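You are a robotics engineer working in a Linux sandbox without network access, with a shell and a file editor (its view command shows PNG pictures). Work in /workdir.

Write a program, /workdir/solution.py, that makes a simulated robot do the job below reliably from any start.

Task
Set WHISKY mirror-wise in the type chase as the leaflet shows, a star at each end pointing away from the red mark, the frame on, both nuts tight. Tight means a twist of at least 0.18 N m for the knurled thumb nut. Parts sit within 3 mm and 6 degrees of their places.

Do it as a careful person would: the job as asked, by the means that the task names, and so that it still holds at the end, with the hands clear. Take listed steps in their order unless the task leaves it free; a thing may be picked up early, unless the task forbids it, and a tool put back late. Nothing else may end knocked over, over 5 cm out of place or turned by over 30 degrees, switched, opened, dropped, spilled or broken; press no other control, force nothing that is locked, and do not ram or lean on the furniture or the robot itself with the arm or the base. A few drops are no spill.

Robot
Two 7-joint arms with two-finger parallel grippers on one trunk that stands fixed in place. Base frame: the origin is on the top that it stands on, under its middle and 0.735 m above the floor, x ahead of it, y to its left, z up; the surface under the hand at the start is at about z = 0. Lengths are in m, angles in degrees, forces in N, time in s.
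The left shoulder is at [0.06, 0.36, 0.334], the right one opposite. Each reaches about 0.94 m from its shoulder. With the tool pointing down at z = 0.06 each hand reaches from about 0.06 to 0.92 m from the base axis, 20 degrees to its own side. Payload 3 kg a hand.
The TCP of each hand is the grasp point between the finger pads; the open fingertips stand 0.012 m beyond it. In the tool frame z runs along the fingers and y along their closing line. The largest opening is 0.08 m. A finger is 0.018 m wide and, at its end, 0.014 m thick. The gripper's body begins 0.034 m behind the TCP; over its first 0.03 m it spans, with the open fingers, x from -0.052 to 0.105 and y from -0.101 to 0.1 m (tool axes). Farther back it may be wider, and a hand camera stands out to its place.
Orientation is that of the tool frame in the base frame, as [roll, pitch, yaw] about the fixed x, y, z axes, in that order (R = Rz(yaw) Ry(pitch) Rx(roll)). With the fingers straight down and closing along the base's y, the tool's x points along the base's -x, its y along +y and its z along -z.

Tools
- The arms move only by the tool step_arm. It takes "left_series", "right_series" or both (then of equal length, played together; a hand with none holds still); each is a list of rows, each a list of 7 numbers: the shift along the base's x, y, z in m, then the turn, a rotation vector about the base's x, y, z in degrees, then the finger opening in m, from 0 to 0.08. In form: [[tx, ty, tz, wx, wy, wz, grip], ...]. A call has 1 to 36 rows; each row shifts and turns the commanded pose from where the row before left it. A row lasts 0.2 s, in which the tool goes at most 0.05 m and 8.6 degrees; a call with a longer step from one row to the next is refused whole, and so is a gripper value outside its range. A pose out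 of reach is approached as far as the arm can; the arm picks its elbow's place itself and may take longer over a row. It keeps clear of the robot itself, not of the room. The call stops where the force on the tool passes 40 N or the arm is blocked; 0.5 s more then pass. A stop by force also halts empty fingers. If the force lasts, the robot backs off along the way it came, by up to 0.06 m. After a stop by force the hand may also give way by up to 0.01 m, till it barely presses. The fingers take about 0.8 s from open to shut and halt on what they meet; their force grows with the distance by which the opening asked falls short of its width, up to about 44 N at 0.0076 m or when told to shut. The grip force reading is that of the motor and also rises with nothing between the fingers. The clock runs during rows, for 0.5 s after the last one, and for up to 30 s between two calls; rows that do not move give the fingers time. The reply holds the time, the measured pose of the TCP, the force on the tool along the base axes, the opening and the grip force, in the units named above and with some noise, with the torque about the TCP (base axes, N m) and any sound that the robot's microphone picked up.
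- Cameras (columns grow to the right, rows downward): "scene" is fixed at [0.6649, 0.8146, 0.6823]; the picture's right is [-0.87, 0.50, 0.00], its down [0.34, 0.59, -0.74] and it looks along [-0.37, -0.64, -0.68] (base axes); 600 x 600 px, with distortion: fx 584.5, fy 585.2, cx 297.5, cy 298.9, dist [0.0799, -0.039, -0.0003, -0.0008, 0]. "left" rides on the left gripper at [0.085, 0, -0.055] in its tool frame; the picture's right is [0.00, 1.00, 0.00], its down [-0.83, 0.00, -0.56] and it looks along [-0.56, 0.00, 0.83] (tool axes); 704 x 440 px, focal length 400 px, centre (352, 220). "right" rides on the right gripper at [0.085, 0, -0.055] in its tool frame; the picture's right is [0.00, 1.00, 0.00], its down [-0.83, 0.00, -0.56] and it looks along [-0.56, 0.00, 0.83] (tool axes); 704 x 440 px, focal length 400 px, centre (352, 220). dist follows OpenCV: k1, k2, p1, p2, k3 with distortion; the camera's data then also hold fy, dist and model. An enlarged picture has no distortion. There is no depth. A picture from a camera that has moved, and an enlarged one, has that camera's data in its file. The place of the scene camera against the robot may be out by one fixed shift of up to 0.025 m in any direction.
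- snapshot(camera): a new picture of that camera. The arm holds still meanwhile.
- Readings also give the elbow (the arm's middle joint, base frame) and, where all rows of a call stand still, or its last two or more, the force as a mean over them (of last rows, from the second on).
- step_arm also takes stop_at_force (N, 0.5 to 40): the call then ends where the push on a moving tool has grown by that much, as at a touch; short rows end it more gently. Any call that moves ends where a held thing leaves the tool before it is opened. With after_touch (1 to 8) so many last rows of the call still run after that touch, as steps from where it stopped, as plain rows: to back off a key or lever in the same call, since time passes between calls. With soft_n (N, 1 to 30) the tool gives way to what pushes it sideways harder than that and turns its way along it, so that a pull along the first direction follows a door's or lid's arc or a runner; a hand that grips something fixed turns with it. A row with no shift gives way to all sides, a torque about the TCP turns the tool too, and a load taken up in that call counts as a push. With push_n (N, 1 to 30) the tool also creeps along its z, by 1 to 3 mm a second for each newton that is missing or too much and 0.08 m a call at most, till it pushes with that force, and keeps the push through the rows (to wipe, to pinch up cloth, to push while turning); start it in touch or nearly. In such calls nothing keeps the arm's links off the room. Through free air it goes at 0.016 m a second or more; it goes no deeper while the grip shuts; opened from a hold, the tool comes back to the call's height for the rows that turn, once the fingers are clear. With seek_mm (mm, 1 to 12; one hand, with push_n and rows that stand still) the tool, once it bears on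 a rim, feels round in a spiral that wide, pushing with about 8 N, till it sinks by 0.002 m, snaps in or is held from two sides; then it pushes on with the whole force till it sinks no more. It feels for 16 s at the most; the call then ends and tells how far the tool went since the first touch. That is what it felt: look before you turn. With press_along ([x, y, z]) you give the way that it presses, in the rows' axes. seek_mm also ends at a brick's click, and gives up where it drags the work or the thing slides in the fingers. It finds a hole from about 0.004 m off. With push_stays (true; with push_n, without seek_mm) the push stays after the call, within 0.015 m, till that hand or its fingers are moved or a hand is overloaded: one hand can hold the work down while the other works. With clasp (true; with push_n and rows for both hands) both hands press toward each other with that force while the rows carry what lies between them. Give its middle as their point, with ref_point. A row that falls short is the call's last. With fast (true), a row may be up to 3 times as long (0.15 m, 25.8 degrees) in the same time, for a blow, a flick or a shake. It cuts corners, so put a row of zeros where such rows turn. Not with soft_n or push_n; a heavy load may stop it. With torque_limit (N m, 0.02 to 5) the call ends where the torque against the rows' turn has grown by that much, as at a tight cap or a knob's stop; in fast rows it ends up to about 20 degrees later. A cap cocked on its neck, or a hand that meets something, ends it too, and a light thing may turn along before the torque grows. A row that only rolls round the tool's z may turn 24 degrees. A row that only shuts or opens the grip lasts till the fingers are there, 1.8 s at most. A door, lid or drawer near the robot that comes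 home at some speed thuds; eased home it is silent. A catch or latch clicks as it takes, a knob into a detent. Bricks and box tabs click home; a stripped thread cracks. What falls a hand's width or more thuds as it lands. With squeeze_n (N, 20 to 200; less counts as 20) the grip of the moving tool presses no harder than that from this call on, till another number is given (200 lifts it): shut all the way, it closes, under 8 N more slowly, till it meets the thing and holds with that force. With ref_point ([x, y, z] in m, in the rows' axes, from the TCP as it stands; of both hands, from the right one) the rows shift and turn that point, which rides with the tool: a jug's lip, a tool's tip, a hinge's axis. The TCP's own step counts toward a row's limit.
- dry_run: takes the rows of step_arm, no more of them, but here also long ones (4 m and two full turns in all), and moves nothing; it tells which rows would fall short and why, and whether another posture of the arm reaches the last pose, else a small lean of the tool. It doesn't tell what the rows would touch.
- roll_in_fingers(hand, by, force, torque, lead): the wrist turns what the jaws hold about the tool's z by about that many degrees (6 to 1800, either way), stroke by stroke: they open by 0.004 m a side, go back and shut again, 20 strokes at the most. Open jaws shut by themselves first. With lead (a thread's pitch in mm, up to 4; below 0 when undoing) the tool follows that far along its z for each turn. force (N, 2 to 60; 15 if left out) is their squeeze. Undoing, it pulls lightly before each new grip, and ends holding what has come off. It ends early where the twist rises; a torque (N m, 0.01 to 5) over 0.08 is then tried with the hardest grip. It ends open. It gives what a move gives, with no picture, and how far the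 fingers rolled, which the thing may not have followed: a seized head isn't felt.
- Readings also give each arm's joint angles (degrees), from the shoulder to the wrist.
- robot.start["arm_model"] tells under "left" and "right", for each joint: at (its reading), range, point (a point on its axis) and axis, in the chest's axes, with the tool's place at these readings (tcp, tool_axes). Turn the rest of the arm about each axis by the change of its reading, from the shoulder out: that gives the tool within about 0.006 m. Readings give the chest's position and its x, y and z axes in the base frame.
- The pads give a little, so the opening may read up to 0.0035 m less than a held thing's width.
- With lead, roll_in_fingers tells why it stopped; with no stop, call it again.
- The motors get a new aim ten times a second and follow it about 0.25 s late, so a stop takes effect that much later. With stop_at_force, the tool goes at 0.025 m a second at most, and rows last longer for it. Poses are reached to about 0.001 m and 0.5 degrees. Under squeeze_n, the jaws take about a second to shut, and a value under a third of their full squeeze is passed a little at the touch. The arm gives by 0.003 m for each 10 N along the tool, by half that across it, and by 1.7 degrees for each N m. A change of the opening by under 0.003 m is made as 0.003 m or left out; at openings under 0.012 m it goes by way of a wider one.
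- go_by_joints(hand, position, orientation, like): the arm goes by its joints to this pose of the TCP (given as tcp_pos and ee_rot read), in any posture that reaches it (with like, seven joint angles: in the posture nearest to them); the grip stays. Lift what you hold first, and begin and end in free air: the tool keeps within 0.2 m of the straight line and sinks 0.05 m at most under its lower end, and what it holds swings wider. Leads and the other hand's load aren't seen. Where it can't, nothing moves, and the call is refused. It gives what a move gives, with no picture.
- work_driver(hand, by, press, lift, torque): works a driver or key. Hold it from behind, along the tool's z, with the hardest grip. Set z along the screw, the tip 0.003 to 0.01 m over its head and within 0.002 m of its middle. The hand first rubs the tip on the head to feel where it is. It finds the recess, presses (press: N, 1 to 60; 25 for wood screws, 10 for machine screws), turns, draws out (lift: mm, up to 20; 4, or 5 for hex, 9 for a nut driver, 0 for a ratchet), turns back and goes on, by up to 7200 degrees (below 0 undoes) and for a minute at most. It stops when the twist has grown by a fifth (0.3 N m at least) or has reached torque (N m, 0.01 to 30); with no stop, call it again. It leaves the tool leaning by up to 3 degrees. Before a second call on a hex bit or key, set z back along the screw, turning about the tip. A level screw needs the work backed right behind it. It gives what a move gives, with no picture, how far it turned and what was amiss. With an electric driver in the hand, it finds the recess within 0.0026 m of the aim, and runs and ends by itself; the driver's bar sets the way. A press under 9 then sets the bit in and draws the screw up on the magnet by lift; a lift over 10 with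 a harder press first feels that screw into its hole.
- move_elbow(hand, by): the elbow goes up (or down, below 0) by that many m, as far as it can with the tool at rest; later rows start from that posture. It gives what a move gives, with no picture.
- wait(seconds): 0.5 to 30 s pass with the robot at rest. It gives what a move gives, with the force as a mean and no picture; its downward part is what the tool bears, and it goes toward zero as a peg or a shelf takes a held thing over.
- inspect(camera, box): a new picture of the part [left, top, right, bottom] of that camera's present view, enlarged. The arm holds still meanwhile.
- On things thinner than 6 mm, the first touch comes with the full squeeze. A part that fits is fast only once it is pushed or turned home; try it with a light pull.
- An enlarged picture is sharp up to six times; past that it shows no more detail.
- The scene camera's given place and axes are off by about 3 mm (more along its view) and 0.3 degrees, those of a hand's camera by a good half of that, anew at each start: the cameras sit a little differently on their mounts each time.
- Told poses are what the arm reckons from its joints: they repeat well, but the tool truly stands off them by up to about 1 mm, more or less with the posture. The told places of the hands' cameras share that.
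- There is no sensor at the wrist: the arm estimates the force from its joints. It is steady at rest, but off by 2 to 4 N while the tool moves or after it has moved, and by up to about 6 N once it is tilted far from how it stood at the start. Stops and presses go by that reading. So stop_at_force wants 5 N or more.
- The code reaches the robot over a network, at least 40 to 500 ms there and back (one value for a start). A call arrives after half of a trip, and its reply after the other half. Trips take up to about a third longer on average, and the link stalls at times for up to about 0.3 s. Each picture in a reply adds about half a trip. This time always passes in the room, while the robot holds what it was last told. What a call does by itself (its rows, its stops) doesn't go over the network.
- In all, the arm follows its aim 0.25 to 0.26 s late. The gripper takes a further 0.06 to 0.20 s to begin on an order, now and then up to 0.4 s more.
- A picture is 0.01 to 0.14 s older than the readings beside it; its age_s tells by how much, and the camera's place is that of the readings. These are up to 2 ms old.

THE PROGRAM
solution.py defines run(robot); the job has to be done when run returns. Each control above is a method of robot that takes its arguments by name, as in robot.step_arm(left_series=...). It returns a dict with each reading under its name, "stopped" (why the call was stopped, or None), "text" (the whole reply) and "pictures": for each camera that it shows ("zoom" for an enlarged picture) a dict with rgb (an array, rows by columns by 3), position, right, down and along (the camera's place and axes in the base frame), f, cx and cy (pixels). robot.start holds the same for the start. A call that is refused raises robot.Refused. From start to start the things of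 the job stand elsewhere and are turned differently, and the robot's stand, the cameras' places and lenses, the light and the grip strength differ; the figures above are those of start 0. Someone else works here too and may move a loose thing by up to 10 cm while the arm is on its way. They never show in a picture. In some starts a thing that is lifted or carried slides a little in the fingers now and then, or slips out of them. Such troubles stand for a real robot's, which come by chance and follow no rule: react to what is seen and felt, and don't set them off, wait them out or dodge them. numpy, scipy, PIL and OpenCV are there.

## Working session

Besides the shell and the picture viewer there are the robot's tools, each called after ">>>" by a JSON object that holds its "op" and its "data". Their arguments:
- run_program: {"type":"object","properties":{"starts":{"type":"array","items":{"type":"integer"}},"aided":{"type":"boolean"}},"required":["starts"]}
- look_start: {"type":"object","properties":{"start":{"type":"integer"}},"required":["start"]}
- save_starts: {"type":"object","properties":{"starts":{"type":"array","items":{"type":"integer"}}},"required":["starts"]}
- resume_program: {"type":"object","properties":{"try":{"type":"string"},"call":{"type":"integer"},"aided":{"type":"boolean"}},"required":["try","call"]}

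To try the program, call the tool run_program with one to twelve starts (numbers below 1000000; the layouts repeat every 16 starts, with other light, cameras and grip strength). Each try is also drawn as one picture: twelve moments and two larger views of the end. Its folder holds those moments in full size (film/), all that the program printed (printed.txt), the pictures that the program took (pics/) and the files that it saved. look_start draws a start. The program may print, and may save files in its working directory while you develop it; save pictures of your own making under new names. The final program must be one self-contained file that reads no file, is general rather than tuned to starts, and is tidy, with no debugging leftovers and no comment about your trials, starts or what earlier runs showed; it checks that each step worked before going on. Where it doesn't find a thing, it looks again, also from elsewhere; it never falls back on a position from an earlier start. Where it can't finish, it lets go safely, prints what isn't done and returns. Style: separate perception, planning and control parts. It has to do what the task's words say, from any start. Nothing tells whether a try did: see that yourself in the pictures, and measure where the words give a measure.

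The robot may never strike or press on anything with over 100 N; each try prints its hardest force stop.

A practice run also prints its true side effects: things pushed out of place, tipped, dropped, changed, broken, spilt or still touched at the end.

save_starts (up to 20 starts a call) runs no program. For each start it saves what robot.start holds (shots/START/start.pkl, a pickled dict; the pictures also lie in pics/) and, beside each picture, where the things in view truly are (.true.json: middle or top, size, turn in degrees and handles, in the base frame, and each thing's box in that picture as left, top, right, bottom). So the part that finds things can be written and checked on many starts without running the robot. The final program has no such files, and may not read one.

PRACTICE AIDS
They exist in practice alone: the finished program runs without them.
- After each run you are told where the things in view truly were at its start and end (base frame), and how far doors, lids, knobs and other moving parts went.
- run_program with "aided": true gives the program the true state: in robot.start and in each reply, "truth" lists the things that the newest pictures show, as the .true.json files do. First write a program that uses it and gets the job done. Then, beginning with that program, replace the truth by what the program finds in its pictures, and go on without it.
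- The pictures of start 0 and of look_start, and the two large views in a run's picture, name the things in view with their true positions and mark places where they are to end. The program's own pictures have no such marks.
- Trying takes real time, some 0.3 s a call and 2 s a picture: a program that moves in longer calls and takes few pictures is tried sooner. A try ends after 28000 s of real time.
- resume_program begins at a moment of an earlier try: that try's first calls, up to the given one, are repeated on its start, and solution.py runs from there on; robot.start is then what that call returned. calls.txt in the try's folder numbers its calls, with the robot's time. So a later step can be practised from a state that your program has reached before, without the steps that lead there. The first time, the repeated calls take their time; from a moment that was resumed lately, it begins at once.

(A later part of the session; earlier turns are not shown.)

```bash
cd /workdir; sed -n 140,178p src/c_planning.py; cat src/d_control.py
```

```text
        self.loose = []      # parts that are yet to be fitted
        self.standing = [shoulder[:2] for shoulder in shoulders]    # places known to be on the top
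        self.pillars = [(np.zeros(2), 70.0, 0.0)]    # the robot's own body: axis, radius, lower end
        self.pillars += [(shoulder[:2], *size) for shoulder in shoulders for size in ((100.0, 0.0), (135.0, 235.0))]

    def parts(self, but=()):
        parts = [self.chase, self.leaflet, self.rest, *self.loose]
        parts += members_of(self.chase) if self.chase else []
        return [part for part in parts if part and part not in but]

    def boxes(self, but=()):
        return all_boxes(self.parts(but))

    def strangers(self, parts):
        """Those of some parts that stand where nothing was known to be."""
        return [part for part in parts if gap_between(part.pose[None, :3, 3], self.boxes()) > 8]

    def clearance(self, tool, opening, but=(), held=None):
        """How near the hand, with what it holds, comes to the top and to the things on it."""
        points = transform(tool, hand_points(round(opening)))
        if held:
            load = boxes_of(Part(held.kind, tool @ held.pose))
            points = np.vstack([points, *(surface_points(box, 8) for box in load)])
        return min(points[:, 2].min() + 5, gap_between(points, self.boxes(but)))

    def body_gap(self, tool):
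        """How near the hand comes to the robot's own body."""
        points = transform(tool, hand_points(80))
        return min(np.maximum(np.linalg.norm(points[:, :2] - axis, axis=1) - radius, low - points[:, 2]).min()
                   for axis, radius, low in self.pillars)


def slot_of(index):
    """The pose of a type in the chase's axes, with the line packed against the right end."""
    taken = sum(TYPE_WIDTH[kind] for kind in LINE[:index])
    x = POCKET[0] / 2 - taken - TYPE_WIDTH[LINE[index]] / 2
    return pose_of(x, 0, POCKET_FLOOR)


# ======================================================================================
# Control
# ======================================================================================

MOST_ROWS = 36
STILL = np.zeros(6)
LIGHT_SQUEEZE, FULL_SQUEEZE = 25.0, 200.0


class Setback(Exception):
    """A step did not work, but may be tried again."""


class NoWay(Setback):
    """A hand cannot get to a pose, but is in free air."""


class Dropped(Setback):
    """The held part has left the fingers."""


class Stuck(Exception):
    """The job cannot be finished."""


def steps_along(poses, shift, turn):
    """Eased steps along a line of poses, none longer than shift and turn."""
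    moves = [difference(a, b) for a, b in zip(poses, poses[1:])]
    costs = [max(np.linalg.norm(move[:3]) / shift, np.linalg.norm(move[3:]) / turn, 1e-6) for move in moves]
    marks = np.r_[0, np.cumsum(costs)]
    if marks[-1] < 0.02:
        return []
    count = int(np.ceil(marks[-1] + 0.7))
    speeds = np.minimum(1, np.minimum(np.arange(count) + 0.7, np.arange(count)[::-1] + 0.6))
    path = [poses[0]]
    for mark in np.cumsum(speeds) / speeds.sum() * marks[-1]:
        leg = min(np.searchsorted(marks, mark), len(moves)) - 1
        path.append(stepped(poses[leg], moves[leg] * (mark - marks[leg]) / costs[leg]))
    return [difference(a, b) for a, b in zip(path, path[1:])]


def roll_steps(angle, pace, sink):
    count = max(1, int(np.ceil(abs(angle) / pace)))
    return [np.array([0, 0, -sink, 0, 0, angle]) / count] * count


class Hand:
    """One arm with its gripper and camera. Both hands share the newest readings."""

    def __init__(self, robot, side, readings):
        self.robot, self.side, self.readings = robot, side, readings
        chest = np.eye(4)
        chest[:3, :3] = np.transpose(readings["chest axes"])
        chest[:3, 3] = 1000 * np.array(readings["chest position"])
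        self.arm = Kinematics(readings["arm_model"][side], chest, self.pose)
        picture = readings["pictures"][side]
        self.size, self.focal = np.array(picture["rgb"].shape[1::-1]), picture["f"]
        self.opening = 80.0
        self.mount, self.calibrated = np.eye(4), False
        self.held, self.held_width = None, 0.0    # the held part has its pose in the tool's axes

    def read(self, name):
        return self.readings[f"{self.side}_{name}"]

    @property
    def pose(self):
        return pose_of(*1000 * np.array(self.read("tcp_pos")), *self.read("ee_rot"))

    @property
    def width(self):
        return 1000 * self.read("width")

    def rows(self, steps, openings=None):
        openings = openings or [self.opening] * len(steps)
        return [[*map(float, step[:3] / 1000), *map(float, step[3:]), opening / 1000]
                for step, opening in zip(steps, openings)]

    def send(self, steps, openings=None, **options):
        """Play steps; the answer is why they were stopped, or None."""
        rows, stopped = self.rows(steps, openings), None
        while rows and not stopped:
            reply = self.robot.step_arm(**{f"{self.side}_series": rows[:MOST_ROWS]}, **options)
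            self.readings.update(reply)
            rows, stopped = rows[MOST_ROWS:], reply["stopped"]
            if self.held and self.width < self.held_width - 4:
                kind, self.held = self.held.kind, None
                raise Dropped(f"the {kind} slipped out of the fingers")
        return stopped

    def can_follow(self, poses):
        """Ask the robot whether the arm can go through some poses."""
        steps = [difference(a, b) for a, b in zip([self.pose, *poses], poses)]
        reply = self.robot.dry_run(**{f"{self.side}_series": self.rows(steps)})
        return not reply.get(f"{self.side} hand would fall short")

    def follow(self, legs):
        """Travel through free air, coming to rest at the end of each leg."""
        steps = []
        for leg in legs:
            part = steps_along(leg, 35.0, 7.5)
            steps += part + [STILL] * bool(part)
        stopped = self.send(steps + [STILL])
        miss = difference(self.pose, legs[-1][-1])
        if stopped:
            raise Setback(f"the {self.side} hand was stopped on its way")
        if np.linalg.norm(miss[:3]) > 8 or np.linalg.norm(miss[3:]) > 4:
            raise NoWay(f"the {self.side} hand fell short of where it was to go")

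    def elbow_aside(self):
        """Whether the elbow has swung well out of the upright plane through shoulder and hand."""
        plane = pose_of(*self.arm.shoulder, yaw=self.arm.polar(self.pose)[0])
        return abs(transform(inverse(plane), 1000 * np.array(self.read("elbow")))[1]) > 90

    def raise_elbow(self):
        if self.elbow_aside():
            with suppress(self.robot.Refused):
                self.readings.update(self.robot.move_elbow(hand=self.side, by=0.3))

    def go_by(self, legs):
        """Follow a route. An elbow that the robot has swung aside is raised as soon as may be."""
        self.raise_elbow()
        poses = [pose for leg in legs for pose in leg[1:]]
        if self.elbow_aside():
            while poses and self.elbow_aside():
                piece, poses = poses[:4], poses[4:]
                self.follow([[self.pose, *piece]])
                self.raise_elbow()
            legs = [[self.pose, *poses]]
        if poses:
            self.follow(legs)
            self.raise_elbow()

    def feel_to(self, goal, pace=4.0, force=8.0):
        """Go straight and slowly to a pose; the answer is whether something stopped the hand."""
        steps = steps_along([self.pose, goal], pace, 2.0)
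        return bool(steps) and bool(self.send(steps + [STILL], stop_at_force=force))

    def settle(self, goal, shift=0.25, turn=0.3, rounds=4):
        """Work off the error that friction in the joints leaves.

        The error that may stay is shift along the closing line and turn about the vertical;
        every other way it is twice as much.
        """
        limits = np.array([2 * shift, shift, 2 * shift, 2 * turn, 2 * turn, turn])
        level = pose_of(yaw=heading_of(goal))[:3, :3]
        for _ in range(rounds):
            miss = difference(self.pose, goal)
            if np.all(np.abs(miss.reshape(2, 3) @ level).ravel() <= limits):
                break
            step = miss - np.clip(miss / 2, -0.35, 0.35)
            if self.send([step / 4] * 4 + [STILL], stop_at_force=8.0):
                break

    def lift(self, z=HOVER):
        if self.pose[2, 3] < z - 2:
            self.send(steps_along([self.pose, at_height(self.pose, z)], 15.0, 5.0) + [STILL])

    def open(self, opening):
        self.held, self.opening = None, float(min(opening, 80.0))
        self.send([STILL])

    def shut(self):
        self.opening = 0.0
        self.send([STILL, STILL], squeeze_n=FULL_SQUEEZE)

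    def seek(self, reach):
        """Feel round in a small spiral till the load sinks into place."""
        self.send([STILL] * 3, push_n=6.0, seek_mm=reach)

    def twist(self, angle, pace, torque, sink=0.0):
        """Turn clockwise about the vertical; the answer is whether the twist stopped the hand."""
        return bool(self.send(roll_steps(-angle, pace, sink) + [STILL], torque_limit=torque))

    def regrip(self, heading, opening, rise=0.0):
        """Open the fingers, turn the wrist back to a heading, and shut them again lightly."""
        steps = roll_steps(wrap(heading - heading_of(self.pose)), 8.0 if rise else 21.0, -rise)
        self.opening = 0.0
        self.send([STILL, *steps, STILL, STILL], [opening] * (len(steps) + 2) + [0.0],
                  squeeze_n=LIGHT_SQUEEZE)

    def tighten(self, angle, torque):
        """Turn with the hardest grip and end open; the answer is whether the torque was reached."""
        reply = self.robot.roll_in_fingers(hand=self.side, by=angle, force=60, torque=torque,
                                           lead=NUT_PITCH)
        self.readings.update(reply)
        self.opening = self.width
        return "torque asked" in (reply["stopped"] or "")

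    def load(self):
        """The held part in the base frame."""
        return Part(self.held.kind, self.pose @ self.held.pose)

    def view_of(self, picture):
        return View(picture, self.mount, finger_boxes(self.pose, self.width + 1), self.calibrated)

    def enlarged(self, low, high):
        box = [int(round(value)) for value in (*low, *high)]
        return self.robot.inspect(camera=self.side, box=box)["pictures"]["zoom"]

    def look(self):
        return self.view_of(self.robot.snapshot(camera=self.side)["pictures"][self.side])

    def look_sharply(self):
        """The whole view at twice the size, joined from its four quarters."""
        half = self.size // 2
        tiles = [[self.enlarged(half * (column, row), half * (column + 1, row + 1))
                  for column in (0, 1)] for row in (0, 1)]
        rgb = np.vstack([np.hstack([tile["rgb"] for tile in row]) for row in tiles])
        return self.view_of(dict(tiles[0][0], rgb=rgb))
```

```bash
cd /workdir; cat src/e_job.py
```

```text
# ======================================================================================
# The job
# ======================================================================================

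# Where a hand waits: its bearing and distance from the shoulder, and its height.
PARKING = {"left": (50.0, 420.0, 450.0), "right": (25.0, 330.0, 480.0)}

# Places for a hand's camera, high over the top: the hand, x, y, heading and pitch. The first
# four are always visited, the others while something is missing.
SURVEY = [("left", 380, 270, -45, 0), ("left", 260, 150, -45, CAMERA_DOWN),
          ("left", 380, 270, -45, CAMERA_DOWN), ("left", 500, 390, -45, CAMERA_DOWN),
          ("left", 370, 540, 20, CAMERA_DOWN), ("right", 250, -60, 55, CAMERA_DOWN),
          ("right", 290, 200, 70, CAMERA_DOWN), ("left", 580, 500, 15, CAMERA_DOWN),
          ("left", 200, 640, 60, CAMERA_DOWN)]
TRIES = 8
NUT_OPENING = 2 * NUT_RADIUS + 7
TIGHT, FIRM = 0.2, 0.35    # N m: the twist that a nut must bear, and the one that it is then given
JAMMED = 0.5               # N m, as the arm reads it while it turns


class Job:
    def __init__(self, robot):
        readings = dict(robot.start)
        self.hands = {side: Hand(robot, side, readings) for side in ("left", "right")}
        self.arms = {side: hand.arm for side, hand in self.hands.items()}
        self.scene = Scene([arm.shoulder for arm in self.arms.values()])
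        self.hand = self.hands["right"]    # the hand at work
        self.doubts, self.Refused = [], robot.Refused

    def missing(self):
        """The parts that are not yet in the chase, each at its place there."""
        return plan_members()[len(self.scene.chase.members) if self.scene.chase else 0:]

    # ---- Getting about

    def travel(self, goal, then=()):
        """Go to a pose by a free way, from which the arm can also go on to some further poses."""
        hand = self.hand
        routes = plan_routes(hand.arm, self.scene, hand.pose, hand.read("joint angles")[6], goal,
                             max(hand.width, hand.opening), hand.held)
        for legs in routes:
            if hand.can_follow([pose for leg in legs for pose in leg[1:]] + list(then)):
                return hand.go_by(legs)
        raise NoWay(f"the {hand.side} hand has no free way")

    def park(self):
        bearing, radius, height = PARKING[self.hand.side]
        spot = pose_of(*self.hand.arm.shoulder[:2], height, yaw=bearing) @ pose_of(x=radius)
        self.travel(tool_pose(spot[:3, 3], bearing))

    def use(self, side):
        """Make room for one hand by parking the other."""
        if self.hand.side != side:
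            self.park()
            self.hand = self.hands[side]
        return self.hand

    # ---- Looking

    def survey(self):
        """Look over the top till all that is still needed has been found."""
        scene, views, found = self.scene, [], []
        for place in SURVEY:
            with suppress(NoWay):
                side, x, y, heading, pitch = place
                hand = self.use(side)
                hand.opening = 80.0
                self.travel(camera_over(x, y, 450, heading, pitch))
                views.append(hand.look_sharply() if pitch else hand.look())
                found += find_types(views[-1]) + find_nuts(views[-1]) if pitch else []
            if len(views) == 4:
                scene.loose = []
            if len(views) == 4 or len(views) > 4 and not (scene.chase and scene.leaflet):
                self.locate_fixtures(views)
            if len(views) >= 4 and scene.chase and scene.leaflet:
                self.take_stock(views, found, 0.7 if place == SURVEY[-1] else 0.8)
                if not self.lost():
                    break
        if not (scene.chase and scene.leaflet):
            raise Setback("the chase or the leaflet was not found")
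        scene.standing += [part.pose[:2, 3] for part in scene.loose if not part.fallen]

    def lost(self):
        """The kinds of the parts that are still needed and are not known to lie anywhere."""
        return (Counter(part.kind for part in self.missing())
                - Counter(part.kind for part in self.scene.loose))

    def locate_fixtures(self, views):
        """Find the leaflet and the chase. The next part may have dropped into its place there."""
        scene = self.scene
        members = scene.chase.members if scene.chase else ()
        chase = confirm(views, scene.chase, (6, 6, 0, 0, 0, 2.5)) if members else None
        chase = chase or find_chase(views)
        scene.leaflet = scene.leaflet or find_leaflet(views)
        if chase:
            scene.chase = chase = replace(chase, members=members)
            for part in self.missing()[:1]:
                part = find_in_place(views, Part(part.kind, chase.pose @ part.pose), scene.boxes())
                if part:
                    chase.members += (Part(part.kind, inverse(chase.pose) @ part.pose),)

    def take_stock(self, views, found, least):
        """Note where the loose parts are. A fallen one needs some least score to be believed."""
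        scene = self.scene
        sharp = [view for view in views[1:] if view.calibrated]
        scene.loose = [part for part in scene.loose if part.kind == "frame"]
        scene.loose += [part for part in distinct(scene.strangers(found))
                        if not is_upside_down(views, part)]
        frame = find_frame(views) if self.lost()["frame"] else None
        if frame:
            scene.rest = scene.rest or Part("rest", at_height(frame.pose, 0))
            scene.loose.append(find_fallen_frame(sharp, scene.parts(), frame) if sharp else frame)
        wanted = self.lost() - Counter(["frame"])
        if sharp and wanted:
            scene.loose += find_fallen(sharp, scene.parts(), wanted, least)

    def calibrate(self, side):
        """Find how the camera sits on a hand, from looks at the chase as the wrist turns."""
        hand, chase, fits = self.use(side), self.scene.chase, []
        for tool in plan_looks(hand.arm, chase.pose):
            self.travel(tool)
            fits.append(fit_edges([hand.look()], Part("chase", chase.pose), (9, 9, 3, 0.5, 0.5, 1.5),
                                  all_boxes(members_of(chase))))
            if fits[-1].support[1] < 0.3:
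                raise Setback("the chase is not where it was")
        hand.mount, chase.pose = calibrate(fits, chase.pose, hand.mount)
        hand.calibrated = True

    def measure_chase(self, view, with_members=False):
        """The chase's pose as the arm reckons it in its present posture."""
        chase, hidden = self.scene.chase, boxes_of(self.hand.load()) if self.hand.held else []
        if not with_members:
            chase, hidden = Part("chase", chase.pose), hidden + all_boxes(members_of(chase))
        fit = fit_edges([view], chase, (4, 4, 1.5, 0, 0, 1.5), hidden)
        if fit.support[1] < 0.3:
            raise Setback("the chase is not where it was")
        self.scene.chase.pose = at_height(fit.pose, 0)
        return fit.pose

    def measure_load(self, view):
        """Find how the held part sits in the fingers; it may slide and turn between the pads."""
        hand, held = self.hand, self.hand.held
        spread = np.array((4, 1.5, 2, 0.5, 3, 1) if held.kind == "frame" else (4, 1.5, 4, 0, 4, 0))
        if abs(held.pose[1, 1]) < 0.7:
            spread = spread[[1, 0, 2, 4, 3, 5]]
        for scale in (1.0, 2.5):
            fit = fit_edges([view], hand.load(), scale * spread)
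            if min(fit.support[:2]) > 0.3:
                held.pose = inverse(hand.pose) @ fit.pose
                return
        raise Setback(f"the {held.kind} has moved in the fingers")

    def measure_member(self, views, chase, member, spread=(3, 2, 0, 0, 0, 3), least=0.3):
        """Correct a part's pose in the chase; the answer is whether it was seen there."""
        others = [other for other in self.scene.chase.members if other is not member]
        hidden = all_boxes([Part("chase", chase), *members_of(Part("chase", chase, members=others))])
        fit = fit_edges(views, Part(member.kind, chase @ member.pose), spread, hidden)
        if fit.support[1] > least:
            member.pose = inverse(chase) @ fit.pose
        return fit.support[1] > least

    def check_way_down(self, view, tool, opening):
        """Make sure that nothing has been put where the hand is about to go."""
        strangers = self.scene.strangers(find_types(view) + find_nuts(view))
        if gap_between(transform(tool, hand_points(round(opening))), all_boxes(strangers)) < 2:
            raise Setback("something has been moved into the hand's way")

    # ---- Taking parts

    def take(self, part, grasp):
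        hand, grip = self.use(grasp.side), grasp.grip
        if not hand.calibrated:
            self.calibrate(grasp.side)
        hand.opening = grip.opening
        tool = grasp.pose @ grip.aim
        self.travel(at_height(tool, HOVER), then=[tool])
        view = hand.look()
        pose = (measure_fallen(view, part, self.scene.boxes(but=[part])) if part.fallen
                else measure_upright(view, Part(part.kind, grasp.pose)))
        if pose is None:
            raise Setback(f"the {part.kind} is not where it was")
        part.pose, tool = pose, pose @ grip.aim
        self.check_way_down(view, tool, hand.opening)
        hand.follow([[hand.pose, at_height(tool, max(70, tool[2, 3] + 25))]])
        if not hand.feel_to(tool, 5.0, 10.0):
            hand.settle(tool, 0.4, 0.6, 2)
        elif not part.fallen or hand.pose[2, 3] > tool[2, 3] + 4:
            raise Setback(f"the fingers met something beside the {part.kind}")
        hand.shut()
        if not (hand.width > 5 if part.fallen else -3.0 < hand.width - grip.width < 1.5):
            hand.open(grip.opening)
            raise Setback(f"the fingers did not get the {part.kind}")
        hand.held = Part(part.kind, inverse(grip.hold), fallen=part.fallen)
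        hand.held_width = min(hand.width, grip.width)
        self.scene.loose.remove(part)
        hand.lift()

    def carry_to_free_spot(self, place):
        """Bring the load over a spot where it can be left; the answer is the tool's pose there."""
        hand = self.hand
        for tool in plan_set_downs(self.arms, self.scene, hand.side, hand.held, place):
            with suppress(NoWay):
                self.travel(at_height(tool, HOVER), then=[tool])
                return tool
        raise Stuck(f"there is no room to set the {hand.held.kind} down")

    def set_down(self, place=None):
        """Leave the load on a free spot, from which it can be taken straight to its place."""
        hand, held = self.hand, self.hand.held
        for _ in range(3):
            hand.lift()
            with suppress(Setback):
                self.measure_load(hand.look())
            tool = self.carry_to_free_spot(place)
            force = 8.0 + abs(pitch_of(tool)) / 12    # a tipped hand reads its force less well
            if not (hand.feel_to(raised(tool, 12), 5.0, force)
                    and hand.feel_to(raised(tool, 12), 2.0, force + 4)):
                break
            self.scene.loose.append(Part("obstacle", pose_of(*tool[:2, 3])))
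        hand.feel_to(raised(tool, -1.0), 2.0, force)
        if not held.fallen:
            self.scene.loose.append(standing(held, hand.pose))
        hand.open(hand.width + 16)
        hand.lift()

    def take_any(self, kind, place):
        """Take a part of some kind, or else one that is in its way.

        The answer is whether it can go to the place as it is held.
        """
        for part, grasp in plan_pick(self.arms, self.scene, kind, place):
            with suppress(NoWay):
                self.take(part, grasp)
                return grasp.direct
        raise Setback(f"no {kind} was found that a hand can take")

    def fetch(self, kind, place):
        """Get a part into a hand, and bring it over its place in the chase."""
        for _ in range(6):
            if self.take_any(kind, place):
                tool = self.scene.chase.pose @ place @ inverse(self.hand.held.pose)
                with suppress(NoWay):
                    self.travel(at_height(tool, HOVER), then=[tool])
                    return self.hand
            held = self.hand.held
            self.set_down(place if held.kind == kind else None)
            if held.fallen:
                self.survey()
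        raise Setback(f"the {kind} could not be taken squarely")

    def aim(self, place):
        """Look at the load and at the chase; the answer is the tool's pose that seats the load."""
        view, held = self.hand.look(), self.hand.held
        self.measure_load(view)
        if not is_well_held(held.kind, inverse(held.pose)):
            raise Setback(f"the {held.kind} has slid in the fingers")
        chase = self.measure_chase(view, with_members=held.kind == "frame")
        return chase @ place @ inverse(held.pose)

    def shifted(self, tool, x=0.0, y=0.0, z=0.0):
        """A pose moved along the chase's axes."""
        return pose_of(*self.scene.chase.pose[:3, :3] @ (x, y, z)) @ tool

    def let_go(self, place):
        """Release the load, and check from above that it sits in its place."""
        hand, member = self.hand, Part(self.hand.held.kind, place)
        hand.open(hand.width + 14)
        hand.lift()
        view = hand.look()
        if not self.measure_member([view], self.measure_chase(view), member, (6, 2, 0, 0, 0, 3)):
            raise Setback(f"the {member.kind} does not sit in its place")
        self.scene.chase.members += (member,)

    # ---- The steps

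    def set_type(self, kind, place):
        """Lower a type beside its neighbour, and slide it up against it."""
        index = len(self.scene.chase.members)
        hand, rim = self.fetch(kind, place), CHASE[2] - POCKET_FLOOR + 2.5
        gap = 0.6 if index == len(LINE) - 1 else 2.0
        slack = 0.0
        if index:
            slack = max(slack, (slot_of(index - 1) - self.scene.chase.members[-1].pose)[0, 3])
        if hand.feel_to(self.shifted(self.aim(place), x=-4.0 - slack, z=rim), 5.0):
            raise Setback(f"the {kind} met something over the chase")
        for number in range(4):
            tool = self.aim(place)
            if number or slack > gap:
                hand.feel_to(self.shifted(tool, x=0.7, z=rim), 0.6)    # this closes up the line
            hand.feel_to(self.shifted(tool, x=-gap, z=rim), 1.0)
            hand.settle(self.shifted(tool, x=-gap, z=rim), 0.4)
            hand.feel_to(self.shifted(tool, x=-gap, z=1.5), 1.5)
            if number and hand.pose[2, 3] > tool[2, 3] + 5:
                hand.seek(2.0)
            if hand.pose[2, 3] < tool[2, 3] + 5:
                return self.seat_type(place, tool, gap)
            hand.lift(tool[2, 3] + rim + 1)
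        raise Setback(f"the {kind} does not go into the pocket")

    def seat_type(self, place, tool, gap):
        """Square a type up in the pocket, slide it to its place, and let it go."""
        hand = self.hand
        height = hand.pose[2, 3] - tool[2, 3]
        height = 1.5 if abs(height - 1.5) < 0.4 else height + 1.0    # clear of the floor
        hand.settle(self.shifted(tool, x=-gap, z=height), 0.25, rounds=6)
        hand.feel_to(self.shifted(tool, x=1.0 if gap > 1 else -gap, z=height - 0.8), 0.6)
        self.let_go(place)

    def check_line(self):
        """Measure the types, which the frame has to pass."""
        hand, chase = self.hand, self.scene.chase
        hand.opening = 80.0
        views = [tool_pose(chase.pose[:3, 3], yaw_of(chase.pose) + turn) for turn in (0, 180)]
        self.travel(at_height(max(views, key=hand.arm.room) @ pose_of(x=FRAME_GRIP_X), HOVER + 10))
        view = hand.look()
        pose = self.measure_chase(view)
        for member in chase.members:
            self.measure_member([view], pose, member)

    def set_frame(self, place):
        self.check_line()
        hand, over = self.fetch("frame", place), POCKET_FLOOR + GLYPH_TOP - FRAME_SEAT
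        if hand.feel_to(raised(self.aim(place), over + 3), 5.0):
            raise Setback("the frame met something over the chase")
        for along in (0, 0, -0.5, 0.5, -1, 1):
            tool = self.shifted(self.aim(place), x=along)
            hand.settle(raised(tool, over), 0.2, 0.15, 8)
            hand.feel_to(raised(tool, -1), 1.5)
            if hand.pose[2, 3] < tool[2, 3] + 1.5:
                return self.let_go(place)
            hand.feel_to(raised(tool, over + 1), 3.0, 20.0)
        raise Setback("the frame does not go over the types")

    def put_on_nut(self, place):
        """Lower a nut over a stud till it bears on the thread, and give it a first turn."""
        hand, over = self.fetch("nut", place), STUD_TOP - NUT_SEAT
        if hand.feel_to(raised(self.aim(place), over + 16), 5.0):
            raise Setback("the nut met something over the chase")
        for _ in range(3):
            tool = self.aim(place)
            hand.feel_to(raised(tool, over + 1.5), 4.0)
            hand.settle(raised(tool, over + 1.5), 0.3, 1.0, 3)
            hand.feel_to(raised(tool, 3), 1.0, 6.0)
            if hand.pose[2, 3] > tool[2, 3] + over - 4.5:
                hand.seek(3.0)
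            self.measure_load(hand.look())
            nut = Part("nut", inverse(self.scene.chase.pose) @ hand.load().pose)
            if apart(nut.pose, place) < 6 and nut.pose[2, 3] < STUD_TOP - 4:
                hand.twist(STROKE / 2, 8.0, JAMMED, sink=0.5)
                hand.open(NUT_OPENING)
                nut.pose = at_height(place, nut.pose[2, 3])
                self.face_nut(nut)
                self.scene.chase.members += (nut,)
                return
            hand.lift(tool[2, 3] + over + 16)
        raise Setback("the nut does not go over the stud")

    def face_nut(self, nut):
        """Set the open fingers round a nut on its stud; the answer is its height over its seat."""
        hand, chase = self.hand, self.scene.chase
        heading = min((yaw_of(chase.pose) + turn for turn in (0, 180)),
                      key=lambda heading: abs(wrap(heading - heading_of(hand.pose))))
        hand.follow([[hand.pose, tool_pose(hand.pose[:3, 3], heading)]])
        view = hand.look()
        if not self.measure_member([view], self.measure_chase(view), nut, (0.5, 0.5, 3, 1, 1, 0)):
            raise Setback("the nut is not on its stud")
        nut.pose = pose_of(np.sign(nut.pose[0, 3]) * STUD_X, 0, nut.pose[2, 3])
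        hand.feel_to(tool_pose((chase.pose @ nut.pose)[:3, 3] + (0, 0, NUT_GRIP), heading), 1.0)
        return nut.pose[2, 3] - NUT_SEAT

    def run_nut_down(self, nut):
        """Turn a nut with a light grip till it is near its seat, pressing on it if it idles."""
        hand, height, idle, sink = self.hand, self.face_nut(nut), 0, 1.0
        start = heading_of(hand.pose) + STROKE / 2
        while height > 0.9 and idle < 3:
            count = int(np.clip(round((height - 0.3) / NUT_PITCH * 360 / STROKE), 2, 5))
            for stroke in range(count):
                hand.regrip(start, NUT_OPENING, rise=sink * (stroke > 0))
                if hand.twist(STROKE, 8.0 if sink else 16.0, JAMMED, sink):
                    break
            hand.open(NUT_OPENING)
            before, height = height, self.face_nut(nut)
            idle = idle + 1 if before - height < 0.08 * count else 0
            sink = 1.0 * (idle > 0)
        if height > 2.0:
            raise Setback("the nut does not run down its stud")

    def tighten_nut(self):
        """Run the newest nut down, and tighten it with the hardest grip."""
        nut, chase = self.scene.chase.members[-1], self.scene.chase
        if apart(self.hand.pose, chase.pose @ nut.pose) > 5:
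            side, tool = plan_nut_grip(self.arms, chase.pose @ nut.pose)
            self.use(side).opening = NUT_OPENING
            self.travel(at_height(tool, HOVER), then=[tool])
        self.run_nut_down(nut)
        hand = self.hand
        start = tool_pose(hand.pose[:3, 3], heading_of(hand.pose) + STROKE / 2 - 2)

        def stroke(torque):
            hand.follow([[hand.pose, start]])
            return hand.tighten(STROKE - 5, torque)

        tight = any(stroke(TIGHT) for _ in range(10))
        tight = stroke(FIRM) or stroke(FIRM) or tight
        if not tight or self.face_nut(nut) > 1.5:
            self.doubts.append("a nut may not be tight")
        hand.lift()

    def fit(self, count):
        """Bring the next part to its place, unless the chase already holds so many."""
        if len(self.scene.chase.members) >= count:
            return
        part = self.missing()[0]
        if part.kind == "frame":
            self.set_frame(part.pose)
        elif part.kind == "nut":
            self.put_on_nut(part.pose)
        else:
            self.set_type(part.kind, part.pose)

    # ---- The whole

    def recover(self):
        """After a setback: free the hand, and see anew where everything is."""
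        if self.hand.held:
            self.set_down()
        self.hand.open(max(self.hand.opening, self.hand.width + 8))
        self.hand.lift()
        self.survey()

    def attempt(self, step, *arguments):
        for number in range(TRIES):
            try:
                if number:
                    self.recover()
                return step(*arguments)
            except (Setback, self.Refused) as setback:
                print(f"Setback: {setback}.")
        raise Stuck("too many setbacks")

    def leave(self):
        """Let go of any load where it can stand, and take the hand away."""
        with suppress(Setback, Stuck, self.Refused):
            if self.hand.held:
                self.set_down()
        with suppress(Setback, self.Refused):
            self.hand.lift()
            self.park()

    def do(self):
        steps = [("finding the parts", self.survey), ("checking the camera", self.calibrate, "left")]
        for count, part in enumerate(plan_members(), 1):
            steps += [(f"fitting part {count} ({part.kind})", self.fit, count)]
            steps += [(f"tightening part {count}", self.tighten_nut)] * (part.kind == "nut")
        try:
            while steps:
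                self.attempt(*steps[0][1:])
                steps.pop(0)
        except Stuck as reason:
            self.doubts.append(f"{reason}; not done: {', '.join(step[0] for step in steps)}")
        self.leave()
        print(f"Unfinished: {'; '.join(self.doubts)}." if self.doubts else
              "Done: the line is set, the frame is on and both nuts are tight.")


def run(robot):
    Job(robot).do()
```

```bash
cd /workdir; cat src/dev.py src/x1.py build.py tmp/st.py tmp/lg.py tmp/p.sh tmp/ed.py
```

```text
# ---------------- development hooks (not part of the final program)
import pickle, sys, traceback, time
np.set_printoptions(precision=2, suppress=True, linewidth=200)
LOG = dict(views=[], fits=[], states={}); DEV = dict(truth=[], job=None)

import builtins
_LINES = []
def _log(*a): _LINES.append(' '.join(map(str, a)))
def print(*a):
    _log('PRINT', *a); builtins.print(*a)
def _who(n=2):
    f = sys._getframe(n); names = []
    while f and len(names) < 3:
        if not f.f_code.co_name.startswith(('_', '<')): names.append(f.f_code.co_name)
        f = f.f_back
    return '<'.join(names)
def _tname(t):
    n = t['name']
    if 'star' in n and 'type' in n: return 'star'
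    if 'letter' in n: return n.split()[2].upper()
    for k in ('rest', 'chase', 'frame', 'nut', 'leaflet'):
        if k in n: return k
def _tpose(t):
    k = _tname(t); p = pose_of(t['centre'][0]*1e3, t['centre'][1]*1e3, t['foot_top_z'][0]*1e3, yaw=t['yaw'])
    return p @ pose_of(y={'chase': -11, 'leaflet': -96.5}.get(k, 0))
def _six(d): return np.r_[d[:3, 3], Rotation.from_matrix(d[:3, :3]).as_euler('xyz', degrees=True)]
def _vs_truth(kind, pose):
    c = [t for t in DEV['truth'] if _tname(t) == kind]
    if not c: return ''
    t = min(c, key=lambda t: apart(_tpose(t), pose)); d = _six(inverse(_tpose(t)) @ pose)
    n = 360/PERIOD.get(kind, 360); d[5] = wrap(n*d[5])/n
    return f"truth {d[0]:.1f} {d[1]:.1f} {d[2]:.1f} yaw {d[5]:.1f} tilt {t['tilt']}"
def _flat(p): return p and (p.kind, None if p.pose is None else p.pose.copy(), p.score, [_flat(m) for m in p.members], p.fallen)
def _part(f): return f and Part(f[0], f[1], f[2], tuple(map(_part, f[3])), *f[4:])
def _state(j):
    s = j.scene
    return dict(working=j.hand.side, chase=_flat(s.chase), leaflet=_flat(s.leaflet), rest=_flat(s.rest), loose=[_flat(p) for p in s.loose], standing=list(s.standing),
        hands={k: dict(mount=h.mount, calibrated=h.calibrated, opening=h.opening, held=_flat(h.held), held_width=h.held_width) for k, h in j.hands.items()})
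def resumed(robot):
    import base64
    opts = [pickle.loads(base64.b64decode(r)) for r in RESUMES]; now = dict(robot.start)
    if len(opts) > 1:
        at = lambda T: np.array([t['centre'] for t in T if _tname(t) == 'leaflet'][0]); here = at(robot.snapshot(camera='scene')['truth'])
        opts.sort(key=lambda o: np.linalg.norm(at(o[1]['truth']) - here))
    st, start = opts[0]; LOG['start'] = dict(start)
    start['pictures'] = {k: dict(f=f, rgb=np.zeros((440, 704, 3))) for k, f in start['pictures'].items()}
    robot.start = start; j = Job(robot); s = j.scene; j.hand = j.hands[st['working']]
    j.hands['left'].readings.update(now); j.hands['left'].readings.update(robot.wait(seconds=0.5))
    s.chase, s.leaflet, s.rest, s.loose, s.standing = _part(st['chase']), _part(st['leaflet']), _part(st['rest']), [_part(p) for p in st['loose']], st['standing']
    for k, h in j.hands.items(): vars(h).update(st['hands'][k], held=_part(st['hands'][k]['held']))
    return j
class _Robot:
    def __init__(s, r): s.r = r; s.start = r.start; s.Refused = r.Refused; s.n = 0
    def __getattr__(s, name):
        def call(**kw):
            if DEV['job']: LOG['states'][s.n] = _state(DEV['job'])
            try: rep = getattr(s.r, name)(**kw)
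            finally: s.n += 1
            if name == 'dry_run' and any('fall short' in k and v for k, v in rep.items()): _log(f'#{s.n} DRY', len(list(kw.values())[0]), rep['text'][:420].replace('\n', ' | '))
            if rep.get('truth') is not None: DEV['truth'] = rep['truth']
            if rep.get('pictures'): DEV['pic'] = list(rep['pictures'].values())[0]
            return rep
        return call
_send = Hand.send
def _dev_send(self, steps, openings=None, **o):
    r = '!'
    try:
        r = _send(self, steps, openings, **o); return r
    finally:
        p = self.pose; rel = ''
        ch = DEV['job'].scene.chase if DEV['job'] else None
        if ch is not None and self.held is not None: rel = f"load@chase {_six(inverse(ch.pose) @ self.load().pose)}"
        if r == '!' and 'truth' in self.robot.start:
            t0 = self.robot.r.wait(seconds=1.0); self.robot.n += 1
            rep = self.robot.snapshot(camera='scene'); _log('DROPTRUTH', [(_tname(t), np.round(np.array(t['centre'])*1e3).astype(int).tolist(), t['tilt']) for t in rep['truth'] if t['tilt'] > 3 or np.hypot(t['centre'][0]*1e3-p[0,3], t['centre'][1]*1e3-p[1,3]) < 120])
        _log(f"#{self.robot.n} {self.readings['clock']:.0f}s {self.side[0]} {_who()} n{len(steps)} {p[:3,3]} h{heading_of(p):.1f} p{pitch_of(p):.1f} F{self.read('force')} Tz{self.read('torque')[2]} w{self.width:.1f} q{np.round(self.read('joint angles')).astype(int).tolist()} {rel} {r or ''}")
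Hand.send = _dev_send
_look = Hand.view_of
def _dev_look(self, picture):
    v = _look(self, picture); v.id = len(LOG['views']); pic = dict(picture)
    pic['png'] = cv2.imencode('.png', np.ascontiguousarray(pic.pop('rgb')), [cv2.IMWRITE_PNG_COMPRESSION, 1])[1].tobytes()
    LOG['views'].append(dict(pic=pic, who=_who(), side=self.side, tool=self.pose, width=self.width, mount=self.mount, truth=DEV['truth'], call=self.robot.n,
        held=self.held and (self.held.kind, self.held.pose.copy()), hidden=[tuple(b) for b in v.hidden_by]))
    _log(f"#{self.robot.n} view {v.id} {_who()} f{v.focal:.0f}")
    return v
Hand.view_of = _dev_look
_fit = fit_edges
def fit_edges(views, part, spread, boxes=(), **kw):
    r = _fit(views, part, spread, boxes, **kw); who = _who()
    if not who.startswith(('find_', 'is_up', 'fit_fallen')) or 'find_frame' in who:
        LOG['fits'].append(dict(views=[v.id for v in views], kind=part.kind, pose=part.pose.copy(), spread=spread, boxes=[tuple(b) for b in boxes], kw=kw, who=who, out=r.pose, support=r.support,
            members=[(m.kind, m.pose) for m in getattr(part, 'members', ())]))
        _log(f"   fit{len(LOG['fits'])-1} {part.kind} {who} move {_six(inverse(part.pose) @ r.pose)} support {r.support} {_vs_truth(part.kind, r.pose)}")
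    return r
_calibrate = calibrate
def calibrate(*a):
    r = _calibrate(*a); _log('   mount', _six(r[0])); return r
_survey = Job.survey
def _dev_survey(self, *a, **k):
    try: return _survey(self, *a, **k)
    finally:
        s = self.scene
        for p in [s.chase, s.leaflet, *s.loose]:
            if p: _log(f"   seen {p.kind}{' FALLEN' * p.fallen} {p.score:.2f} {_six(p.pose)} {_vs_truth(p.kind, p.pose)}")
Job.survey = _dev_survey
_init = Job.__init__
def _dev_init(self, robot): _init(self, robot); DEV['job'] = self
Job.__init__ = _dev_init
_run = run
def run(robot):
    DEV['truth'] = robot.start.get('truth') or []; t = time.time()
    if 'RESUMES' not in globals(): LOG['start'] = dict(robot.start, pictures={k: p['f'] for k, p in robot.start['pictures'].items()})
    try: globals().get('experiment', _run)(_Robot(robot))
    except Exception: print(traceback.format_exc())
    if DEV['job']:
        LOG['states']['end'] = _state(DEV['job'])
        for p in DEV['job'].scene.chase.members if DEV['job'].scene.chase else (): _log('fitted', p.kind, p.pose is not None and _six(p.pose))
    _log('real time', round(time.time()-t), 'cpu', round(time.process_time()))
    open('log.txt', 'w').write('\n'.join(_LINES)+'\n')
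    pickle.dump(LOG, open('log.pkl', 'wb'))

def _nutyaw(hand):
    ts=[t for t in DEV['truth'] if _tname(t)=='nut']
    return ts and min(ts,key=lambda t:np.hypot(t['centre'][0]*1e3-hand.pose[0,3],t['centre'][1]*1e3-hand.pose[1,3]))['yaw']
def experiment(robot):
    job=Job(robot); s=job.scene; st=dict(done=set())
    seed=int(abs(job.hands['left'].pose[0,3]*70+job.hands['right'].pose[1,3]*30)); rnd=np.random.default_rng(seed)
    plan={int(k):m for k,m in zip(rnd.choice(range(1,8),3,replace=False),('top','chase','place'))}; plan[8]=rnd.choice(['way','place']); plan[int(rnd.choice([9,10]))]='top'
    _log('PLAN',plan)
    aim=job.aim
    def aim2(place):
        n=len(s.chase.members); hand=job.hand
        if n not in plan or n in st['done']: return aim(place)
        st['done'].add(n); mode=plan[n]; kind=hand.held.kind
        if mode=='top':
            for spot in free_spots(job.arms,s)[int(rnd.integers(4)):]:
                b=hand.arm.polar(spot)[0]; tool=tool_pose((*spot[:2,3],100),b+rnd.uniform(-150,100),rnd.uniform(35,50)*(1.4 if kind=='nut' else 1)*rnd.choice([-0.7,1]))
                if hand.arm.room(tool)>8 and s.clearance(tool,50)>15 and hand.arm.polar(spot)[1]>280:
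                    try: job.travel(tool); break
                    except NoWay: pass
        elif mode=='chase': hand.follow([[hand.pose,job.shifted(hand.pose,x=rnd.uniform(-40,-10),y=rnd.uniform(-22,5))]])
        elif mode=='way': hand.follow([[hand.pose,job.shifted(hand.pose,x=rnd.uniform(-20,20),y=rnd.uniform(15,60))]])
        elif kind!='frame': hand.follow([[hand.pose,at_height(job.shifted(aim(place),x=-3),rnd.uniform(58,75))]])
        hand.open(hand.width+20); hand.send([STILL]*4); rep=robot.snapshot(camera=hand.side)
        _log('FORCED',mode,kind,[(np.round(np.array(t['centre'])*1e3).tolist(),t['tilt']) for t in rep['truth'] if _tname(t)==kind])
        raise Dropped(f'forced {mode} {kind}')
    job.aim=aim2; job.do()
import sys,glob
parts=[open(f).read().rstrip('\n')+'\n' for f in sorted(glob.glob('/workdir/src/[a-e]_*.py'))]
src='\n\n'.join(parts)
open('/workdir/tmp/sol.py','w').write(src)
for extra in sys.argv[1:]:
    if ':' in extra:
        import pickle,base64
        r,c=extra.split(':'); L=pickle.load(open(glob.glob(f'/workdir/runs/{r}*/log.pkl')[0],'rb'))
        src+='\nRESUMES=globals().get("RESUMES",[])+['+repr(base64.b64encode(pickle.dumps((L['states'][int(c) if c!='end' else c],L['start']))).decode())+']\n'; continue
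    src+='\n\n'+open(f'/workdir/src/{extra}.py').read()
open('/workdir/solution.py','w').write(src)
compile(src,'solution.py','exec')
print('built',len(src.splitlines()),'lines')
from lg import *
def part_(f): return f and Part(f[0],f[1],f[2],tuple(map(part_,f[3])))
class FakeRobot:
    Refused=Exception
def job_at(L,n):
    st=L['states'][n]; start=dict(L['start']); start['pictures']={k:dict(f=f,rgb=np.zeros((440,704,3))) for k,f in start['pictures'].items()}
    r=FakeRobot(); r.start=start; j=Job(r); s=j.scene
    s.chase,s.leaflet,s.rest,s.loose,s.standing=part_(st['chase']),part_(st['leaflet']),part_(st['rest']),[part_(p) for p in st['loose']],st['standing']
    for k,h in j.hands.items(): vars(h).update(st['hands'][k],held=part_(st['hands'][k]['held']))
    return j
import sys,pickle,glob; sys.path.insert(0,'/workdir/tmp')
import sol
from sol import *
from sheet import sheet
np.set_printoptions(precision=2,suppress=True,linewidth=200)
def load(run):
    f=glob.glob(f'/workdir/runs/{run}*/log.pkl')[0]; return pickle.load(open(f,'rb'))
def rgb(v): return cv2.imdecode(np.frombuffer(v['pic']['png'],np.uint8),1)
def view(L,i,mount=None):
    v=L['views'][i]; p=dict(v['pic'],rgb=rgb(v)); o=View(p,v['mount'] if mount is None else mount,[Box(*b) for b in v['hidden']]); o.rgb=p['rgb']; o.id=i; return o
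def six(d): return np.r_[d[:3,3],Rotation.from_matrix(d[:3,:3]).as_euler('xyz',degrees=True)]
def part_of(f,key='pose'):
    p=Part(f['kind'],f[key])
    if f.get('members'): p.members=[Part(*m) for m in f['members']]
    return p
def refit(L,k,**kw):
    f=L['fits'][k]; V=[view(L,i) for i in f['views']]
    return V,fit_edges(V,part_of(f),kw.pop('spread',f['spread']),[Box(*b) for b in f['boxes']],**{**f['kw'],**kw})
def overlay(v,fit,scale=1):
    im=cv2.resize(np.ascontiguousarray(v.rgb[...,::-1]),None,fx=scale,fy=scale,interpolation=cv2.INTER_CUBIC)
    for vv,local,t,n,w in fit.matches:
        if vv is not v: continue
        for u,ww in zip(v.project(transform(fit.pose,local))[0],w):
            cv2.circle(im,tuple(np.rint(((u+.5)*scale-.5)*16).astype(int)),20,(0,255,0) if ww>0.4 else (0,0,255),-1,cv2.LINE_AA,4)
    return np.ascontiguousarray(im[::-1,::-1])
def tname(t):
    n=t['name']
    if 'star' in n and 'type' in n: return 'star'
    if 'letter' in n: return n.split()[2].upper()
    for k in('rest','chase','frame','nut','leaflet'):
        if k in n: return k
def tpose(t):
    k=tname(t); p=pose_of(t['centre'][0]*1e3,t['centre'][1]*1e3,t['foot_top_z'][0]*1e3,yaw=t['yaw'])
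    return p@pose_of(y={'chase':-11,'leaflet':-96.5}.get(k,0))
if __name__=='__main__':
    L=load(sys.argv[1]); ims=[]; names=[]
    for a in sys.argv[4:]:
        if a[0]=='v': ims.append(np.ascontiguousarray(rgb(L['views'][int(a[1:])])[::-1,::-1,::-1]))
        else:
            V,f=refit(L,int(a)); ims.append(overlay(V[0],f)); print(a,six(inverse(L['fits'][int(a)]['pose'])@f.pose),f.support)
        names.append(a)
    cv2.imwrite('/workdir/tmp/o.png',sheet(ims,int(sys.argv[2]),float(sys.argv[3]),names))
#!/bin/bash
# compact view of a run's log:  p.sh NNN[_startS] [cols]
d=$(ls -d /workdir/runs/$1* | head -1)
sed -e 's/<do<run//; s/<set_type<do//; s/<set_type//; s/<attempt//; s/ q\[[^]]*\]//; s/; the commanded pose now.*//; s/  */ /g; s/\[ /[/g; s/ \]/]/g; s/ tilt 0//; s/load@chase/@/; s/ Tz[-0-9.]*//; s/measure_/m_/' "$d/log.txt" | grep -v ' view [0-9]' | cut -c1-${2:-200}
import os; os.chdir('/workdir')
A,B,C,D,E,V=['src/'+n for n in('a_head.py','b_perception.py','c_planning.py','d_control.py','e_job.py','dev.py')]
def sub(f,a,b,n=1):
    s=open(f).read(); assert s.count(a)>=1,(f,a); open(f,'w').write(s.replace(a,b) if n==0 else s.replace(a,b,n))
def between(f,a,b,new):
    s=open(f).read(); i=s.index(a); j=s.index(b,i) if b else len(s); open(f,'w').write(s[:i]+new+s[j:])
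```

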